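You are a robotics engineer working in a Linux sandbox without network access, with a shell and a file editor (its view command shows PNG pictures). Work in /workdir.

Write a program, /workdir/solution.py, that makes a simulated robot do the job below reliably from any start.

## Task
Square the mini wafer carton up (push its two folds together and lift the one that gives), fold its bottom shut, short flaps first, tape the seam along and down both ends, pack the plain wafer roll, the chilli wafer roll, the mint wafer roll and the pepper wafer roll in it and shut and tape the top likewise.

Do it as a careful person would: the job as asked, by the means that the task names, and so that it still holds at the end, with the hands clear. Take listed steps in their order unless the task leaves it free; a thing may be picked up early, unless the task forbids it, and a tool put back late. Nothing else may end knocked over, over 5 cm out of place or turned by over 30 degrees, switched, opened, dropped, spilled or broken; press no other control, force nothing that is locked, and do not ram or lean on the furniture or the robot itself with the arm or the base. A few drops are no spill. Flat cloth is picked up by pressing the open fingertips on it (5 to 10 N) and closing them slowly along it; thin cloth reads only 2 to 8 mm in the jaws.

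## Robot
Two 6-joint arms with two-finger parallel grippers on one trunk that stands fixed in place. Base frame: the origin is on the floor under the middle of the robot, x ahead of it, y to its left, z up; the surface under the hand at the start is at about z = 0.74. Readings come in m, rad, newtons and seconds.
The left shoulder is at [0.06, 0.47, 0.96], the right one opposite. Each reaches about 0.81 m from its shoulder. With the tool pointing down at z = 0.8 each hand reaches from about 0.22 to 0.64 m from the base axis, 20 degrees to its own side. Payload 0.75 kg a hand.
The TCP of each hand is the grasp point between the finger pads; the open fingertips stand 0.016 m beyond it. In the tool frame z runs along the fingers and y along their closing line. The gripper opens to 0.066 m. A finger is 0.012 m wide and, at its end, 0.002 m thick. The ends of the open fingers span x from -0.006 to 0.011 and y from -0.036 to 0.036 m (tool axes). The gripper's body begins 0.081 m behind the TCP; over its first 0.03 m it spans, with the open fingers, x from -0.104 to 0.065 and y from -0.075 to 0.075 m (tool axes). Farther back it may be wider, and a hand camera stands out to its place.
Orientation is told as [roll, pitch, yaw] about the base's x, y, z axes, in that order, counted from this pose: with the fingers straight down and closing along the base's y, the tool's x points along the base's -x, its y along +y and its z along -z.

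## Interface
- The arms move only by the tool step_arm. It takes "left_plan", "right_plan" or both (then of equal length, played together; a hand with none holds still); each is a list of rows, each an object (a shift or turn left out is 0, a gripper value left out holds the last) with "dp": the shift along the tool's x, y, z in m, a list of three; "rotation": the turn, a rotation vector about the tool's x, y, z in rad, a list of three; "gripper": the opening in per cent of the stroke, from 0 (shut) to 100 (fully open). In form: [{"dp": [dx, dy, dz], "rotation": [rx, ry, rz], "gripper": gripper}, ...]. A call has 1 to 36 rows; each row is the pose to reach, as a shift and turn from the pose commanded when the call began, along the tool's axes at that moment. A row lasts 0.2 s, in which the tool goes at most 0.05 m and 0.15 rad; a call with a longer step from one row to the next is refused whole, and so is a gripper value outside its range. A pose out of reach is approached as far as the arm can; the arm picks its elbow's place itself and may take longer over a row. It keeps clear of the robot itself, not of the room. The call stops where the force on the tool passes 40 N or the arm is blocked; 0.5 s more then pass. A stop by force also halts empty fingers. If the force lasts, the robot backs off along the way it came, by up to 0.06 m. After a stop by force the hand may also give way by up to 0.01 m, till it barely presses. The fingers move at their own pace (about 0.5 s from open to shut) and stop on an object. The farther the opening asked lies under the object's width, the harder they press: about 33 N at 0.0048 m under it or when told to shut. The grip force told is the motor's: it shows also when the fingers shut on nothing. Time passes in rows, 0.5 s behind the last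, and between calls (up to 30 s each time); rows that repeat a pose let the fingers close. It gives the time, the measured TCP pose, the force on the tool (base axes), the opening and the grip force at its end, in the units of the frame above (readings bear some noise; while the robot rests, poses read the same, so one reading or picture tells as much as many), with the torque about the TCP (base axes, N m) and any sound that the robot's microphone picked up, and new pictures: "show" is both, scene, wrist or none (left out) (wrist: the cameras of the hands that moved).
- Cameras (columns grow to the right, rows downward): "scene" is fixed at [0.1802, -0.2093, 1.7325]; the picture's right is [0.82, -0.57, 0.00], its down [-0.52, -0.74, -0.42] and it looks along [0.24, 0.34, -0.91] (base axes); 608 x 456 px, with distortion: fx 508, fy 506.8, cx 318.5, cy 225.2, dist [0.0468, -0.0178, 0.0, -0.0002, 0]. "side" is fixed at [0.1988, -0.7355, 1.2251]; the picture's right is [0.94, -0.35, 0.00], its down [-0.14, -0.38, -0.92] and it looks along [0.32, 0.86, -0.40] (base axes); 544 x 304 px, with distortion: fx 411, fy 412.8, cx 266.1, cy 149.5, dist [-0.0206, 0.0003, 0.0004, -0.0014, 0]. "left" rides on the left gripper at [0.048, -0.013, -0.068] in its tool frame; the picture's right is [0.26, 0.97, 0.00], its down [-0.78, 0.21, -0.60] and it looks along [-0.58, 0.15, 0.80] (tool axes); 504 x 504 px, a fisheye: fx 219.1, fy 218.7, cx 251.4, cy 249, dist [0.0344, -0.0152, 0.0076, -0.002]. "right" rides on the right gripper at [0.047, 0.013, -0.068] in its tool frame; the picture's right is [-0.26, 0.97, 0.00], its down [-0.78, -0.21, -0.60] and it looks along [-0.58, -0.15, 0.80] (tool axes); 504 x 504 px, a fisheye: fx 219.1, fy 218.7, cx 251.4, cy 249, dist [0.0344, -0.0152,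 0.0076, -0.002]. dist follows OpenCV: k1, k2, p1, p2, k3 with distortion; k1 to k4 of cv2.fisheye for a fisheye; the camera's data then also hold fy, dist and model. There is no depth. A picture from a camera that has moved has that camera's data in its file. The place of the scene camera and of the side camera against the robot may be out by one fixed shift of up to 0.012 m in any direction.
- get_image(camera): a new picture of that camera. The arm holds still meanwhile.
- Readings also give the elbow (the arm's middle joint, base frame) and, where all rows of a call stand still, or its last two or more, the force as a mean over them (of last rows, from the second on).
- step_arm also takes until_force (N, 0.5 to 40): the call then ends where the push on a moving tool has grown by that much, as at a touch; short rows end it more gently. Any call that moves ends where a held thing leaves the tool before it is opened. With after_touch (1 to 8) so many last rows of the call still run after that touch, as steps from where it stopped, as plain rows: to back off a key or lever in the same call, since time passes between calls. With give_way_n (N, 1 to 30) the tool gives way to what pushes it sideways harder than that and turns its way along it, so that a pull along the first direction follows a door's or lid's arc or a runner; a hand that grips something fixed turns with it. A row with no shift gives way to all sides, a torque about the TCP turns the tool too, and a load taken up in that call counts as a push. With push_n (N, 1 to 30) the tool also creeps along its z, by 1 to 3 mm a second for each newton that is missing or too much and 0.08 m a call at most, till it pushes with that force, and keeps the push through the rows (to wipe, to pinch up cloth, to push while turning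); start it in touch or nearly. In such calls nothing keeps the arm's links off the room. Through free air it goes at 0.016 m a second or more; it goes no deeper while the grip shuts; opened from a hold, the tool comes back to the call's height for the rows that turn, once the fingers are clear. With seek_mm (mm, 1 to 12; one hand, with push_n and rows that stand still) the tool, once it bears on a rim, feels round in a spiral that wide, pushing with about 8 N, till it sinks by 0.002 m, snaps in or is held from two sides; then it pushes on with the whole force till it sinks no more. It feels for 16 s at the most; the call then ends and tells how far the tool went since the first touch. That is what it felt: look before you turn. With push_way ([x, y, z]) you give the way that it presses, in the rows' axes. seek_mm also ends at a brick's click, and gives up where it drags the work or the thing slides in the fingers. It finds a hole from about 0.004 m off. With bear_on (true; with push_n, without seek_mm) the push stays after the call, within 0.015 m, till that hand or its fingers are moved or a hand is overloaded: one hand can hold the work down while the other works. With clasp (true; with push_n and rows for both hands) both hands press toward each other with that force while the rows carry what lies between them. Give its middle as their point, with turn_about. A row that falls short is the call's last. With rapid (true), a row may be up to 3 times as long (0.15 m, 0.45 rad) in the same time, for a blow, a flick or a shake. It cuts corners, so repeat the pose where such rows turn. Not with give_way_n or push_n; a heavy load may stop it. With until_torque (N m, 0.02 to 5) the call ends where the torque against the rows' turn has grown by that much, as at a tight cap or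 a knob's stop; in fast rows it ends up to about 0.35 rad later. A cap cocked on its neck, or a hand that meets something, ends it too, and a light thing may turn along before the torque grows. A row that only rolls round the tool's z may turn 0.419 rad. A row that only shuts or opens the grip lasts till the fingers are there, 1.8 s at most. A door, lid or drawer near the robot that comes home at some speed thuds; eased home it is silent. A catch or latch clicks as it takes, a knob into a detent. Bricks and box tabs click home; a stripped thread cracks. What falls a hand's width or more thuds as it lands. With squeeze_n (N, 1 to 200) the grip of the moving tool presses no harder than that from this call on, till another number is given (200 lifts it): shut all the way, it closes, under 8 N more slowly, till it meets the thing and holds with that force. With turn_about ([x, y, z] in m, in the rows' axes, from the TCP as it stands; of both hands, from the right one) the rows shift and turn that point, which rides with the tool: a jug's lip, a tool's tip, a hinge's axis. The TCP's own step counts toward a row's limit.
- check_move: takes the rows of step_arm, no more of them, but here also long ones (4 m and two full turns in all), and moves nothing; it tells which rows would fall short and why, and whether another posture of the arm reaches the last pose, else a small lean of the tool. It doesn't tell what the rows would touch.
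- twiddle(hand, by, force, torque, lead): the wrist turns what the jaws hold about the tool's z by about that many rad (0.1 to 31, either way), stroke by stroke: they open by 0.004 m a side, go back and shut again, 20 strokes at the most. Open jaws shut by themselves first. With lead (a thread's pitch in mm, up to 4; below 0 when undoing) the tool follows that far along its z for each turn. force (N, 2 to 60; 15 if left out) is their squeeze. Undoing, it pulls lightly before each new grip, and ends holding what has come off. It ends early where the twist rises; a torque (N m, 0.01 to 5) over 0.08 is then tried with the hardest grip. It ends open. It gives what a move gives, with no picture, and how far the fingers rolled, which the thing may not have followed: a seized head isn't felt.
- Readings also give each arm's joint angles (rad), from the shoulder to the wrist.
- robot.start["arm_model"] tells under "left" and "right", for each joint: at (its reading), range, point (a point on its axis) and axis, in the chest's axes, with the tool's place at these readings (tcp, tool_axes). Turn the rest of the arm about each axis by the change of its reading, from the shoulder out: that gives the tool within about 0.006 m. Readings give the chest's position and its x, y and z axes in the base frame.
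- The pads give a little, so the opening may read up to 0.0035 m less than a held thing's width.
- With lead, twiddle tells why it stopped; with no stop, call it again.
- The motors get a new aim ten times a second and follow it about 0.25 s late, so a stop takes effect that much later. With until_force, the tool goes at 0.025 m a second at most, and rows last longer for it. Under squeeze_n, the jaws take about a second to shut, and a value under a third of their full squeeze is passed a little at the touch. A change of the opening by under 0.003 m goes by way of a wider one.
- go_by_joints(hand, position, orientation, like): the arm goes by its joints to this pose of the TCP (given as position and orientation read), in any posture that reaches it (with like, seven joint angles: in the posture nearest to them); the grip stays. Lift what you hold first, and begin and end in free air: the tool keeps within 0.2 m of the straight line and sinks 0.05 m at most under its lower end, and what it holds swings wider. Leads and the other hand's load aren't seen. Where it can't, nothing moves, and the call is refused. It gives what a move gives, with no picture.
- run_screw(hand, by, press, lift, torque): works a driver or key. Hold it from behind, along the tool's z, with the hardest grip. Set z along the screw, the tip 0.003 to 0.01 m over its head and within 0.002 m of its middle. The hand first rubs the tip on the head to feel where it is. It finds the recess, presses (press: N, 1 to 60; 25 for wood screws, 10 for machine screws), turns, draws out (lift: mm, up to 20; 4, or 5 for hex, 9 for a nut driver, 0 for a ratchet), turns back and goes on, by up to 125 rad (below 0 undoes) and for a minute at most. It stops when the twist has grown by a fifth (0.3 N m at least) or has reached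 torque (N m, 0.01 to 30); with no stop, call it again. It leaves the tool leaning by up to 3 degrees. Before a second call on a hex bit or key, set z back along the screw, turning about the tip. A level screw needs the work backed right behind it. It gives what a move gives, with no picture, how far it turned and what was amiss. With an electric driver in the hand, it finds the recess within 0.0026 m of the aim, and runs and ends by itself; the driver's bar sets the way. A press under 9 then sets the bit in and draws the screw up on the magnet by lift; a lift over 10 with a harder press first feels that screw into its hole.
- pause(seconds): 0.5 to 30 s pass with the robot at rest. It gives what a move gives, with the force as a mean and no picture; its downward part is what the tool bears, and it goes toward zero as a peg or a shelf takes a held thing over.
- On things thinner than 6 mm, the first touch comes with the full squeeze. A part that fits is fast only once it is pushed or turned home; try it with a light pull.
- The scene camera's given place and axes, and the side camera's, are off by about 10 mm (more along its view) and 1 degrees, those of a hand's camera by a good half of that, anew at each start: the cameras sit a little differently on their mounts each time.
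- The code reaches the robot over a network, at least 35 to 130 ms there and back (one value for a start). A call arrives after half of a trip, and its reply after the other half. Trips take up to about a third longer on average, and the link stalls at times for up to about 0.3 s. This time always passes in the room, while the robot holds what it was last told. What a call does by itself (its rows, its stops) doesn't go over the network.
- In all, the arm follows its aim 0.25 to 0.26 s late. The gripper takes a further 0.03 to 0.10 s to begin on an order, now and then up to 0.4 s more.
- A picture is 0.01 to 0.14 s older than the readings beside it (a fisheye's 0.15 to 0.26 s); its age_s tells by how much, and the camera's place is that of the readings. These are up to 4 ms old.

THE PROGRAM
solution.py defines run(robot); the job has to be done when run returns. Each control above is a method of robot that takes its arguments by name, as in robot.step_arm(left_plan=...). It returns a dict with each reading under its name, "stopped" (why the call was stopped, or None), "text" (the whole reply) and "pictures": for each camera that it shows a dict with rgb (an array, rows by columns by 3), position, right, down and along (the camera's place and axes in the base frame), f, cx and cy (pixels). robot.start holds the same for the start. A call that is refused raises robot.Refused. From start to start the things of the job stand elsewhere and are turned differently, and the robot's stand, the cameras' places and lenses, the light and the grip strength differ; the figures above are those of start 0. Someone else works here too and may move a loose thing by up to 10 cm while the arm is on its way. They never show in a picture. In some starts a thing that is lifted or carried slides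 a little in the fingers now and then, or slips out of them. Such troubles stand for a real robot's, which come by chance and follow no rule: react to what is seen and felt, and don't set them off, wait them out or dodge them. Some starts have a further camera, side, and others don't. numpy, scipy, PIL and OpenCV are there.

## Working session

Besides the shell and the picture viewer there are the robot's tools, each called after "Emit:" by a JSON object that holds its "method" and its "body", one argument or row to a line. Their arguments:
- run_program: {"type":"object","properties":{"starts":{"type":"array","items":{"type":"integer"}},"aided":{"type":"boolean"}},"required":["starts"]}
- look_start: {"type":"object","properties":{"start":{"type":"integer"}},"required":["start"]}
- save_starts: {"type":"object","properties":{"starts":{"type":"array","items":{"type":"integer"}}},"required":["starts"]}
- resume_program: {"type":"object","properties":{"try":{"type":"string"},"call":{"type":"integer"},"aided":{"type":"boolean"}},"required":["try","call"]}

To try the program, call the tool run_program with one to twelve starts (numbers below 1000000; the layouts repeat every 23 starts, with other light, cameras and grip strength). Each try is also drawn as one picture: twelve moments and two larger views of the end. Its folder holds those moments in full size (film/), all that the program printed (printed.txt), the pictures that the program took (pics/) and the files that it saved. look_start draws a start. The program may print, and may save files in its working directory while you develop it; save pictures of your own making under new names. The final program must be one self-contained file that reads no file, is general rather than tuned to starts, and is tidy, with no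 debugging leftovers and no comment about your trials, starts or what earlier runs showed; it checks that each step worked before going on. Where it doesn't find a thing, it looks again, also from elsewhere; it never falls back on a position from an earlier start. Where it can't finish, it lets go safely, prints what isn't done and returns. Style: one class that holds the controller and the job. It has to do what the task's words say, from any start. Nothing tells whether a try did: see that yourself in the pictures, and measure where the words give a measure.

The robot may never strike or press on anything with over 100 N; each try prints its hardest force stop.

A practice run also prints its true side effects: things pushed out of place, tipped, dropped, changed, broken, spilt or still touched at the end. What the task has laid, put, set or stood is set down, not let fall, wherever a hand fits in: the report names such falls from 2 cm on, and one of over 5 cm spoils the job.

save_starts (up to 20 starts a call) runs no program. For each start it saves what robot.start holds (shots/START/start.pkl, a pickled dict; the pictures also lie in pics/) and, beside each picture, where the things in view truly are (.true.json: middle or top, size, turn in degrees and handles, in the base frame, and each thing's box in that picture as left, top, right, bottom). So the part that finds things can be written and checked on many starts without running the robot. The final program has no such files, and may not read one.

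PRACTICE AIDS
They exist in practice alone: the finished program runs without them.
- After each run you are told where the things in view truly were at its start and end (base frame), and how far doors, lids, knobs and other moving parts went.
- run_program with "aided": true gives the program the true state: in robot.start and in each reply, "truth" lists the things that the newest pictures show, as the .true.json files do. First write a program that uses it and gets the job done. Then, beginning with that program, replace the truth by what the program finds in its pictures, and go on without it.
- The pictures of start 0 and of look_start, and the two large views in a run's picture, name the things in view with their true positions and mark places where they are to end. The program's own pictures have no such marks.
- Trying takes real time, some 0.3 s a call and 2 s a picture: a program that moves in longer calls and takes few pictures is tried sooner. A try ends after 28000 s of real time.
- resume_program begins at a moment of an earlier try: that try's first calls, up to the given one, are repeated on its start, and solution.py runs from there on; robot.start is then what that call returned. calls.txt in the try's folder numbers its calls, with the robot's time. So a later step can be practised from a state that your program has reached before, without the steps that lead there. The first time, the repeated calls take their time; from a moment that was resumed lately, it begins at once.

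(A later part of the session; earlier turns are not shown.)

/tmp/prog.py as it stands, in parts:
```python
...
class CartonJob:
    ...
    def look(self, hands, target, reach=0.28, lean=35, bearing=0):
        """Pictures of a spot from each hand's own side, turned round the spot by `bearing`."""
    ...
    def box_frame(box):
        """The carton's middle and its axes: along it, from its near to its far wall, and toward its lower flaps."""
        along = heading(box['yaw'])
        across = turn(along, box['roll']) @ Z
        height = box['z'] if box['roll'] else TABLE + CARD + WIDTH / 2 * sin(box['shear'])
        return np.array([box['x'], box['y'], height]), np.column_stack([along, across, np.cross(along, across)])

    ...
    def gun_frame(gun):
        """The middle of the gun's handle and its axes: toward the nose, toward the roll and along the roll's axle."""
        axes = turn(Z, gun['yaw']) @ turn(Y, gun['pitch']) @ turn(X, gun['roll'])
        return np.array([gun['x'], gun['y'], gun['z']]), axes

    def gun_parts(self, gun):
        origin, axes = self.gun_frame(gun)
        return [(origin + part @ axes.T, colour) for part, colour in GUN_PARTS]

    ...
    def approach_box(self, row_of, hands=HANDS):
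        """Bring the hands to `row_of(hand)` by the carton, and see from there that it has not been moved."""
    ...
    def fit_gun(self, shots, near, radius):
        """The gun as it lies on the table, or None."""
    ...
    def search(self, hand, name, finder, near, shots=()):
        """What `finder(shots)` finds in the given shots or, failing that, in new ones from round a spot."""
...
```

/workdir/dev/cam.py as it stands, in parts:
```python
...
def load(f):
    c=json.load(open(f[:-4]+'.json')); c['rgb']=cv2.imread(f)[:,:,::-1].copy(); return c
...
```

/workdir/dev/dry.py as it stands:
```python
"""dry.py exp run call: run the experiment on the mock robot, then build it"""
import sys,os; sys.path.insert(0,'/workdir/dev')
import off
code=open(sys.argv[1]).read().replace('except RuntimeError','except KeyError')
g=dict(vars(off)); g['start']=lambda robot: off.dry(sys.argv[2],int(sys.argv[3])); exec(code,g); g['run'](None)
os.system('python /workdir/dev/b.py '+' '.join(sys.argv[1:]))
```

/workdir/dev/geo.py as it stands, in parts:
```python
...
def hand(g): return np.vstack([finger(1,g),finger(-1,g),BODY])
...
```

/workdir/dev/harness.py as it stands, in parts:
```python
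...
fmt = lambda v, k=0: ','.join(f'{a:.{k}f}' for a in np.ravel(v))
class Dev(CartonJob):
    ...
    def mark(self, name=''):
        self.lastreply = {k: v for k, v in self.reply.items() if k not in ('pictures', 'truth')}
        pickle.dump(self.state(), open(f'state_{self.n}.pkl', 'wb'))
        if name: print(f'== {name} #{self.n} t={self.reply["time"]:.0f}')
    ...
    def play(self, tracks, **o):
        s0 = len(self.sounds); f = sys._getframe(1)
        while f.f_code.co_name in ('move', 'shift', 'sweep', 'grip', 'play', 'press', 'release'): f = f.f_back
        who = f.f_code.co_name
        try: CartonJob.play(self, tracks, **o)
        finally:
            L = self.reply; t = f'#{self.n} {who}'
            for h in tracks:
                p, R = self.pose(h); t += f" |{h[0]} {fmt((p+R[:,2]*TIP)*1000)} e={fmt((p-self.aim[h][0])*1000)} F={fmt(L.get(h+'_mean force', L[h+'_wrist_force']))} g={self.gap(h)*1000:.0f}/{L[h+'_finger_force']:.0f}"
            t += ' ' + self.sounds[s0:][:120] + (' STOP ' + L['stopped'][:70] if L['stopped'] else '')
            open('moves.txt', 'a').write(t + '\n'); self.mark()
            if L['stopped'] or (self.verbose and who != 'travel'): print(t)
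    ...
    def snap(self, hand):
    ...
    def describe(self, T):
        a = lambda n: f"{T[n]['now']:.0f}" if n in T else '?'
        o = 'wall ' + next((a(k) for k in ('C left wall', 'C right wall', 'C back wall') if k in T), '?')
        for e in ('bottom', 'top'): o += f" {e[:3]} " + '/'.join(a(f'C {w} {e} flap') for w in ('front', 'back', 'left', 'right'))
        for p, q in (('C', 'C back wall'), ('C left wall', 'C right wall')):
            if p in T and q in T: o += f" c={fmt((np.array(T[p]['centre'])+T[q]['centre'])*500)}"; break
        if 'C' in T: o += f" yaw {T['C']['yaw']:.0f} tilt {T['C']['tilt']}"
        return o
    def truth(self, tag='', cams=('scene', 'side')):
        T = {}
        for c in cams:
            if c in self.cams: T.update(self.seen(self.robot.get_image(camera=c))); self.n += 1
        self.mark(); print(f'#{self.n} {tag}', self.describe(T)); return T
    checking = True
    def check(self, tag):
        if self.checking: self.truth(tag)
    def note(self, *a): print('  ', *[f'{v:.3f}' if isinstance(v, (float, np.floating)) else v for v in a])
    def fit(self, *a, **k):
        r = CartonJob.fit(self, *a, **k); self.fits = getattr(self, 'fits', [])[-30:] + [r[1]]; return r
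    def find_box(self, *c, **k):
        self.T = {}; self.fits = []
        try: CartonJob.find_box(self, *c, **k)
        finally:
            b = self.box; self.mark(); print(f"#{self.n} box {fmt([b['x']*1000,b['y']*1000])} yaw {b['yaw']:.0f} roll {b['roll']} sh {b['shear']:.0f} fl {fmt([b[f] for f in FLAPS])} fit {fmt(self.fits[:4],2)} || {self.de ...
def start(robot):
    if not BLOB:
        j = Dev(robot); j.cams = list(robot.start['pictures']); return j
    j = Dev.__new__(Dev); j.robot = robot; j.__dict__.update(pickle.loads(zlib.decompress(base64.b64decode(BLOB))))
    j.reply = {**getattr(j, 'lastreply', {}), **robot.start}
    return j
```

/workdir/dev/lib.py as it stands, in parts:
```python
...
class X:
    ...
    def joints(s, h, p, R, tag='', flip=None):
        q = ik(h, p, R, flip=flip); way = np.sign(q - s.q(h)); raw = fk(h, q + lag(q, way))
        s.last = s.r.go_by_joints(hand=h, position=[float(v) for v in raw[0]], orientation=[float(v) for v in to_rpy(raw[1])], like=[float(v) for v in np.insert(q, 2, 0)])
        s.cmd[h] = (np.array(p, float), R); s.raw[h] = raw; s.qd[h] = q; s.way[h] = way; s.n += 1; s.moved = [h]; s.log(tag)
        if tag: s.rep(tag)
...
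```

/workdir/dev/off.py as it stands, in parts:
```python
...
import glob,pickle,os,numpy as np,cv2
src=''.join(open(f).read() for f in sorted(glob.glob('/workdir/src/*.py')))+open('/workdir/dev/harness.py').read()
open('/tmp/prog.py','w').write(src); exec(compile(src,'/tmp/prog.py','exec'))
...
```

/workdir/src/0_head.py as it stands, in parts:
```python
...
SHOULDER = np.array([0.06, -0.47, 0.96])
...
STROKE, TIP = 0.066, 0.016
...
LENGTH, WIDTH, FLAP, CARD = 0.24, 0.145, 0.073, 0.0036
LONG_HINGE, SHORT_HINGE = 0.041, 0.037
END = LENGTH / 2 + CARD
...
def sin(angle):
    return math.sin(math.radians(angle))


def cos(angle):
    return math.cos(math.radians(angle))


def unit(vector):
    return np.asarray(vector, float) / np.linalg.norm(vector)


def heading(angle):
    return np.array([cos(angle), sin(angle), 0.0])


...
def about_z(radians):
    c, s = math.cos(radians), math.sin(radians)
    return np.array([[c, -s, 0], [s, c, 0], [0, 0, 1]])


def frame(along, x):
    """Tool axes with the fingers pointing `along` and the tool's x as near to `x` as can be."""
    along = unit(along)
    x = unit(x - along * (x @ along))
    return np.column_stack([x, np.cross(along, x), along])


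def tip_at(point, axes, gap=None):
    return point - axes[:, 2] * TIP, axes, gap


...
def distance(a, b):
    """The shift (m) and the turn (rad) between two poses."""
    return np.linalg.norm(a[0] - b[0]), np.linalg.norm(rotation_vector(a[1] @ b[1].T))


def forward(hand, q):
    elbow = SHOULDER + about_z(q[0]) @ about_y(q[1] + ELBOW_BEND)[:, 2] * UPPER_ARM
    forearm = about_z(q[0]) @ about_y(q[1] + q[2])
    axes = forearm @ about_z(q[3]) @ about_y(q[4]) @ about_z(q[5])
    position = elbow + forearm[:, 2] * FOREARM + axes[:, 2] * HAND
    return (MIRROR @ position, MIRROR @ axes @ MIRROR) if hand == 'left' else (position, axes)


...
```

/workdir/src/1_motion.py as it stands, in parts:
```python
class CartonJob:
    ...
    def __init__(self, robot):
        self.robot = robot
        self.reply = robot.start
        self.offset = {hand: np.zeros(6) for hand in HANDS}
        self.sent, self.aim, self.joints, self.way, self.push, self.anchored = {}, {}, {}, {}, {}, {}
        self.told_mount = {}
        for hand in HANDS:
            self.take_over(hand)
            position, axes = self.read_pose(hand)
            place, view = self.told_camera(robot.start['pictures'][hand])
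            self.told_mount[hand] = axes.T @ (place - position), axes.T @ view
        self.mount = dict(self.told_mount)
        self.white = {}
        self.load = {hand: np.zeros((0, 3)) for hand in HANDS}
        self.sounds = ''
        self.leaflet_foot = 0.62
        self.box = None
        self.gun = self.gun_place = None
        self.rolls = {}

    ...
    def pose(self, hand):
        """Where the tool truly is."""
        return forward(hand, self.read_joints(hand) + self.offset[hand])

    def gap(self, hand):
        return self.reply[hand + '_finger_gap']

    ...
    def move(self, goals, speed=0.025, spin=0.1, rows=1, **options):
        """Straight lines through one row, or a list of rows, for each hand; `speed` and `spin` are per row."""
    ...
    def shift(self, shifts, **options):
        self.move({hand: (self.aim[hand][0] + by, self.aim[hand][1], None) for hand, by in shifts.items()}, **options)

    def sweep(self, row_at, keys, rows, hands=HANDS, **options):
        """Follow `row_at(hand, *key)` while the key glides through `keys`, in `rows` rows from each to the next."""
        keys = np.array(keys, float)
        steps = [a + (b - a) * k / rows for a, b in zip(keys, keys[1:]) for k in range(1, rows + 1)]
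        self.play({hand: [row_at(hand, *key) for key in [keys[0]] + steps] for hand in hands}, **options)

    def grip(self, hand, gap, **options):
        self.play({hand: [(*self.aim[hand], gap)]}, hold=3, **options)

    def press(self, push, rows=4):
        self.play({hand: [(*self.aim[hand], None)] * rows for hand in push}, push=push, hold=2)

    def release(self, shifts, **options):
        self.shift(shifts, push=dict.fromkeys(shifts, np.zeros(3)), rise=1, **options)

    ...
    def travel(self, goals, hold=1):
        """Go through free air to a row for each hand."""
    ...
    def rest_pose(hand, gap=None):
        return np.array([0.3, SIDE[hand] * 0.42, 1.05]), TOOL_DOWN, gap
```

```bash
cd /workdir && cat > src/6_tape.py <<'E'

    # ------------------------------------------------------------------ taping

    def lift_row(self, gun, angle, up=0.0, gap=None):
        """The hand over the gun's handle, `angle` along the arc on which the gun's nose stays on the table."""
        origin, axes = self.gun_frame(gun)
        grasp = origin + axes[:, 0] * GUN_GRASP - Z * 0.003
        yaw = min(gun['yaw'], math.degrees(math.atan2(*(grasp - SHOULDER)[1::-1]) - self.offset['right'][0]
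                                           + self.offset['right'][5]) - 8)
        return grasp + (heading(yaw) * (1 - cos(angle)) + Z * sin(angle)) * 0.2 + Z * up, frame(-Z, heading(yaw)), gap

    def find_gun(self):
        near = self.gun_frame(self.gun)[0] + X * 0.05
        self.gun = self.search('right', 'tape gun', lambda shots: self.fit_gun(shots, near, 0.3), near)

    def see_held_gun(self):
        """Measure how the gun sits in the right hand's fingers."""
        if not 0.016 < self.gap('right') < 0.03:
            raise RuntimeError('the gun is not in the hand')
        shot = self.snap('right')
        position, axes = forward('right', shot['q'] + self.offset['right'])

        def parts(gun):
            return [(position + part @ axes.T, colour) for part, colour in self.gun_parts(gun)[1:]]

        self.held, fitting = self.fit([shot], parts, self.held, {
            'x': 0.01, 'z': 0.01, 'pitch': 8, 'y': 0.002, 'yaw': 1, 'roll': 1})
        origin, held = self.gun_frame(self.held)
        self.load['right'] = np.vstack([part[::3] for part, _ in self.gun_parts(self.held)] + [origin + held @ ROLLER])
        self.note('held', fitting, *(origin + held @ ROLLER), self.held['pitch'], self.held['yaw'], self.held['roll'])
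        if fitting < 0.4:
            raise RuntimeError('the gun is not to be made out in the hand')

    def take_gun(self):
        """Grasp the handle and lift it, so that the gun swings in the fingers until its tail meets the hand."""
        for _ in range(3):
            self.find_gun()
            self.travel({'right': self.lift_row(self.gun, 0, 0.12, STROKE)})
            seen, fitting = self.fit([self.snap('right')], self.gun_parts, self.gun, {'x': 0.02, 'y': 0.02, 'yaw': 5})
            moved = distance(self.gun_frame(seen), self.gun_frame(self.gun))[0]
            self.note('gun', moved, fitting)
            if fitting > 0.5 and moved < 0.01:
                break
        else:
            raise RuntimeError('the gun does not stay in its place')
        self.move({'right': self.lift_row(self.gun, 0)}, speed=0.02, hold=2)
        self.grip('right', 0, squeeze_n=200)
        self.move({'right': [self.lift_row(self.gun, angle) for angle in range(10, 51, 10)]}, speed=0.015,
                  push={'right': Z * GUN_WEIGHT})
        self.move({'right': self.lift_row(self.gun, 50, 0.08)}, hold=2)
        self.held = dict(x=-GUN_GRASP * cos(51), y=0, z=-GUN_GRASP * sin(51), yaw=0, pitch=-51, roll=180)
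        self.see_held_gun()

    def return_gun(self):
        """Lay the gun back where it was found."""
        self.gun = dict(self.gun_place)
        self.travel({'right': self.lift_row(self.gun, 50, 0.07)})
        self.move({'right': [self.lift_row(self.gun, angle) for angle in range(50, -1, -10)]}, speed=0.012,
                  push={'right': 0 * Z}, hold=2)
        self.grip('right', 0.05)
        self.held, self.load['right'] = None, np.zeros((0, 3))
        self.shift({'right': Z * 0.14})

    def top(self):
        return self.box_frame(self.box)[0] + Z * (LONG_HINGE + CARD / 2)

    def roller_row(self, along, up, lean, twist=0):
        """The row that has the gun's roller `along` the seam and `up` over the top, with the handle leaning ahead.
        `twist` turns the wrist on, to make up for the give of the wrist and the fingers."""
        ahead = heading(self.box['yaw'])
        nose, roll = -Z * cos(lean) - ahead * sin(lean), Z * sin(lean) - ahead * cos(lean)
        origin, held = self.gun_frame(self.held)
        axes = np.column_stack([nose, roll, np.cross(nose, roll)]) @ held.T
        return (self.top() + ahead * along + Z * up - axes @ (origin + held @ ROLLER),
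                axes @ about_z(math.radians(twist)), None)

    def roll_tape(self, keys, push=0, speed=0.008):
        """Take the roller through some (along, up, lean, twist). Gives how many rips of tape were heard."""
        before = self.sounds.count('rip')
        self.move({'right': [self.roller_row(*key) for key in keys]}, speed, 0.05, push={'right': Z * GUN_WEIGHT + push},
                  rise=3)
        return self.sounds.count('rip') - before

    def hold_seam(self):
        """Press both long flaps shut with the left hand, a fingertip on each."""
        ahead = heading(self.box['yaw'])

        def row(hand, angle, up):
            return tip_at(self.top() + ahead * 0.04 + Z * (0.055 * cos(angle) + up),
                          frame(-ahead * sin(35) - Z * cos(35), -Z), WIDTH - 0.002 - 0.11 * sin(angle))

        self.approach_box(lambda hand: row(hand, 50, 0.06), ['left'])
        self.sweep(row, [(50, 0.06), (50, 0.008)], 4, ['left'])
        self.sweep(row, [(50, 0.008), (60, 0.005), (72, 0.003), (90, 0.002)], 2, ['left'], push={'left': -Z * 12})
        self.press({'left': -Z * 14})

    def hold_edge(self):
        """Hold the carton down at its far edge, out of the gun's way."""
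        ahead, far = heading(self.box['yaw']), heading(self.box['yaw'] - 90)
        axes, spot = frame(-heading(80) * sin(50) - Z * cos(50), Z), self.top() + far * 0.058
        self.release({'left': Z * 0.05 + ahead * 0.02})
        self.move({'left': (self.aim['left'][0] + Y * 0.08 + Z * 0.03, self.aim['left'][1], 0)})
        self.move({'left': [tip_at(spot + Z * 0.05 + (far + ahead) * 0.03, axes), tip_at(spot + Z * 0.02, axes)]})
        self.move({'left': tip_at(spot + Z * 0.004, axes)}, speed=0.004, push={'left': -Z * 14})

    def tape_seam(self):
        """Draw one strip up the right end, along the seam and down the left end, and cut it."""
        ahead, wall, rips = heading(self.box['yaw']), END + ROLLER_RADIUS, []
        self.travel({'right': self.roller_row(-wall - 0.05, 0.06, -5)})
        self.hold_seam()
        self.check('held')
        self.see_held_gun()
        self.roll_tape([(-wall - 0.03, 0.03, -10), (-wall - 0.015, -0.04, -10)], speed=0.015)
        for twist in (0, 6, 10, 13, 16):
            rips = [self.roll_tape([(-wall, -0.04 + twist / 3000, -10, twist)], ahead * 5, 0.004)]
            if rips[0]:
                break
        rips += [self.roll_tape([(-wall, -0.005, -10, twist)], ahead * 5, 0.005)]
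        self.check('up')
        rips += [self.roll_tape([(-wall - 0.01, 0.03, -10), (0.008 - END, 0.028, -10)], speed=0.006)]
        self.see_held_gun()
        rips += [self.roll_tape([(0.008 - END, ROLLER_RADIUS, -10)], -Z * 6, 0.004)]
        rips += [self.roll_tape([(-0.015, ROLLER_RADIUS, 0)], -Z * 6)]
        self.check('half')
        self.hold_edge()
        rips += [self.roll_tape([(0.05, ROLLER_RADIUS, 15), (END - 0.003, ROLLER_RADIUS, 25, -2)], -Z * 6)]
        self.check('top')
        rips += [self.roll_tape([(END + 0.005, 0.027, 25), (wall + 0.006, 0.02, 55), (wall + 0.005, 0.002, 62)])]
        rips += [self.roll_tape([(wall, 0.002, 63, -8)], -ahead * 7, 0.003)]
        rips += [self.roll_tape([(wall, -0.045, 63, -8)], -ahead * 7, 0.005)]
        self.check('down')
        before = self.sounds.count('snap')
        rips += [self.roll_tape([(wall, -0.05, 45, -8)], -ahead * 7, 0.005)]
        for key in ((wall + 0.03, -0.055, 42), (wall + 0.06, -0.055, 35), (wall + 0.08, -0.055, 25), (wall + 0.1, -0.05, 15)):
            rips += [self.roll_tape([key])]
            if self.sounds.count('snap') > before:
                break
        self.note('rips', twist, rips, sum(rips), 'snap', self.sounds.count('snap') - before, key)
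        self.roll_tape([(wall + 0.08, 0.0, 20), (wall + 0.05, 0.07, 15)], speed=0.02)
        self.release({'left': Y * 0.05 + Z * 0.08})
        self.travel({'left': self.rest_pose('left', STROKE)})
        self.roll_tape([(0.05, 0.1, 10), (-wall, 0.08, 0)], speed=0.03)
E
python - <<'E'
p='/workdir/src/0_head.py'; s=open(p).read()
s=s.rstrip('\n')+'''
ROLLER, ROLLER_RADIUS, GUN_GRASP, GUN_WEIGHT = np.array([0.23, -0.03, 0]), 0.015, 0.04, 3.4


'''
open(p,'w').write(s)
p='/workdir/src/1_motion.py'; s=open(p).read()
s=s.replace("self.gun = self.gun_place = None","self.gun = self.gun_place = self.held = None")
open(p,'w').write(s)
p='/workdir/dev/harness.py'; s=open(p).read()
s=s.replace("""        self.mark(); print(f'#{self.n} {tag}', self.describe(T)); return T""","""        self.mark(); print(f'#{self.n} {tag}', self.describe(T), self.roller(T)); return T
    def roller(self, T):
        if not getattr(self, 'held', None) or 'red tape gun' not in T: return ''
        t = T['red tape gun']; p, R = self.pose('right'); o, G = self.gun_frame(self.held); u = heading(self.box['yaw']); B = np.array([u, np.cross(Z, u), Z])
        H = np.array(t['handles'][0]); d = np.array(t['centre']) - H; c = R @ G[:, 2]; d0 = unit(d); n = unit(np.cross(c, d0)); a = d0 * cos(10.3) - n * sin(10.3); b = d0 * sin(10.3) + n * cos(10.3)
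        return f"roller {fmt(B @ (H + 0.23 * a - 0.03 * b - self.top()) * 1000)} est {fmt(B @ (p + R @ (o + G @ ROLLER) - self.top()) * 1000)} g={self.gap('right')*1000:.1f}/{self.reply['right_finger_force']:.0f}" """)
s=s.replace("'press', 'release')","'press', 'release', 'roll_tape')")
open(p,'w').write(s)
p='/workdir/dev/off.py'; s=open(p).read()
s=s.replace("    return j\n\n","    return j\n")
s=s.rstrip('\n').rsplit('\n',1)[0]+"""
    j.fit=lambda shots,parts,guess,*a:(guess,1.0); j.gap=lambda h:0.022; j.snap=lambda h:{'q':j.joints[h],'hand':h}
    j.search=lambda hand,name,finder,near,shots=(): (j.look([hand],near,0.25,10), j.gun if 'gun' in name else j.rolls[name.split()[0]])[1]
    return j
"""
open(p,'w').write(s)
E
cat > dev/x.py <<'E'
def run(robot):
    j=start(robot)
    try:
        j.take_gun(); j.mark('gun')
        j.tape_seam(); j.mark('taped')
        j.return_gun(); j.mark('returned')
        j.find_box({'near':90,'far':90,'left':90,'right':90})
    except RuntimeError as e: print('FAILED',e)
E
python dev/dry.py dev/x.py 068_start1 137
```

```text
Traceback (most recent call last):
  File "/workdir/dev/dry.py", line 5, in <module>
    g=dict(vars(off)); g['start']=lambda robot: off.dry(sys.argv[2],int(sys.argv[3])); exec(code,g); g['run'](None)
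                                                                                                     ~~~~~~~~^^^^^^
  File "<string>", line 4, in run
  File "/tmp/prog.py", line 1058, in take_gun
    self.find_gun()
    ~~~~~~~~~~~~~^^
  File "/tmp/prog.py", line 1035, in find_gun
    self.gun = self.search('right', 'tape gun', lambda shots: self.fit_gun(shots, near, 0.3), near)
               ~~~~~~~~~~~^^^^^^^^^^^^^^^^^^^^^^^^^^^^^^^^^^^^^^^^^^^^^^^^^^^^^^^^^^^^^^^^^^^^^^^^^
  File "/tmp/prog.py", line 792, in search
    found = found or finder(self.look([hand], near + shift, reach, 10))
                     ~~~~~~^^^^^^^^^^^^^^^^^^^^^^^^^^^^^^^^^^^^^^^^^^^^
  File "/tmp/prog.py", line 1035, in <lambda>
    self.gun = self.search('right', 'tape gun', lambda shots: self.fit_gun(shots, near, 0.3), near)
                                                              ~~~~~~~~~~~~^^^^^^^^^^^^^^^^^^
  File "/tmp/prog.py", line 775, in fit_gun
    hub = self.patch(shots, 'red', (0.074, 0.074), np.array([*near[:2], TABLE + 0.055]), radius)
  File "/tmp/prog.py", line 709, in patch
    toward = self.camera(shot)[0] - points
             ~~~~~~~~~~~^^^^^^
  File "/tmp/prog.py", line 407, in camera
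    hand = shot['hand']
           ~~~~^^^^^^^^
TypeError: 'int' object is not subscriptable
```

```bash
cd /workdir; ls; ls src dev; wc -l src/*.py; cat dev/off.py
```

```text
__pycache__
dev
pics
runs
shots
solution.py
src
start0
tmp
dev:
an1.py
an2.py
b.py
ba.py
cam.py
dry.py
e061.py
e062.py
e1.py
e2.py
e_pass.py
fit.py
geo.py
harness.py
lib.py
m.py
mk.py
mk.sh
off.py
ov.py
sfm.py
x.py

src:
0_head.py
1_motion.py
2_vision.py
3_find.py
4_square.py
5_shut.py
6_tape.py
  187 src/0_head.py
  202 src/1_motion.py
  187 src/2_vision.py
  247 src/3_find.py
  112 src/4_square.py
   86 src/5_shut.py
  142 src/6_tape.py
 1163 total
"""offline use of the program: J(run, call) gives the job with its saved state and a mock robot"""
import glob,pickle,os,numpy as np,cv2
src=''.join(open(f).read() for f in sorted(glob.glob('/workdir/src/*.py')))+open('/workdir/dev/harness.py').read()
open('/tmp/prog.py','w').write(src); exec(compile(src,'/tmp/prog.py','exec'))
def folder(r): return glob.glob(f'/workdir/runs/{r}*')[0]
def shot(r,n):
    s=pickle.load(open(f'{folder(r)}/shot_{n}.pkl','rb')); s['rgb']=cv2.imdecode(s['rgb'],1); return s
def shotlist(r): return sorted(int(f.split('_')[-1][:-4]) for f in glob.glob(folder(r)+'/shot_*.pkl'))
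class Mock:
    class Refused(Exception): pass
    def __init__(s): s.start=pickle.load(open('/workdir/shots/15/start.pkl','rb')); s.rows=0
    def step_arm(s,**k): s.rows+=len(k.get('left_plan',k.get('right_plan',[]))); return s.start
    go_by_joints=pause=step_arm
    def get_image(s,camera): return s.start
def J(r=None,n=None):
    j=CartonJob(Mock())
    if r:
        n=n or max(int(f.split('_')[-1][:-4]) for f in glob.glob(folder(r)+'/state_*.pkl')); j.__dict__.update(pickle.load(open(f'{folder(r)}/state_{n}.pkl','rb')))
    return j
def sheet(ims,cols,out='/tmp/a.png',size=None):
    if size: ims=[cv2.resize(i,(size,size*i.shape[0]//i.shape[1]),interpolation=cv2.INTER_AREA) for i in ims]
    h=max(i.shape[0] for i in ims); w=max(i.shape[1] for i in ims); M=np.zeros((-(-len(ims)//cols)*h,cols*w,3),np.uint8)
    for k,i in enumerate(ims): M[k//cols*h:k//cols*h+i.shape[0],k%cols*w:k%cols*w+i.shape[1]]=i[:,:,::-1]
    cv2.imwrite(out,M)
def dry(r,n):
    j=J(r,n); j.check=j.note=lambda *a:0; j.mark=lambda *a:print('ok',a,j.robot.rows)
    def fb(*c,hands=HANDS): j.box={**j.box,**(c[0] if c else {})}; j.look(hands,j.box_frame(j.box)[0],0.34,35,0)
    j.find_box=fb; j.snap=lambda h:0; j.approach_box=lambda f,hands=HANDS: j.travel({h:f(h) for h in hands}); j.pose=lambda h: j.aim[h]
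    return j
def overlay(j,s,parts,scale=1.5,crop=None):
    im=cv2.resize(s['rgb'],None,fx=scale,fy=scale,interpolation=cv2.INTER_CUBIC); allp=[]
    for P,c in parts:
        E=[(a,b) for a in range(8) for b in range(a) if bin(a^b).count('1')==1] if len(P)==8 else [(i,(i+1)%len(P)) for i in range(len(P))]
        for a,b in E:
            u,v=j.pixels(s,P[a]+np.linspace(0,1,8)[:,None]*(P[b]-P[a])); q=(np.c_[u,v]+0.5)*scale-0.5; allp.append(q)
            cv2.polylines(im,[np.round(q*16).astype(np.int32)],False,(0,255,0),1,cv2.LINE_AA,4)
    q=np.vstack(allp); lo=np.clip(q.min(0)-25,0,None).astype(int); hi=(q.max(0)+25).astype(int)
    return im[lo[1]:hi[1],lo[0]:hi[0]]
def classes(j,s,centre,radius,colours=('card',),n=400):
    place=j.camera(s)[0]; ax=frame(centre-place,np.cross(centre-place,Z)); f=n/2*np.linalg.norm(centre-place)/radius; st=ax[:,:2].T/f
    g=j.grid(place+ax[:,2]-st.sum(0)*n/2,*st,n,n); sh,k=j.shares(s,g,colours)
    c=np.zeros((n,n,3)); c[...,:len(colours)]=sh*255; c[k==0]=(0,0,160)
    j.fit=lambda shots,parts,guess,*a:(guess,1.0); j.gap=lambda h:0.022; j.snap=lambda h:{'q':j.joints[h],'hand':h}
    j.search=lambda hand,name,finder,near,shots=(): (j.look([hand],near,0.25,10), j.gun if 'gun' in name else j.rolls[name.split()[0]])[1]
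    return j
```

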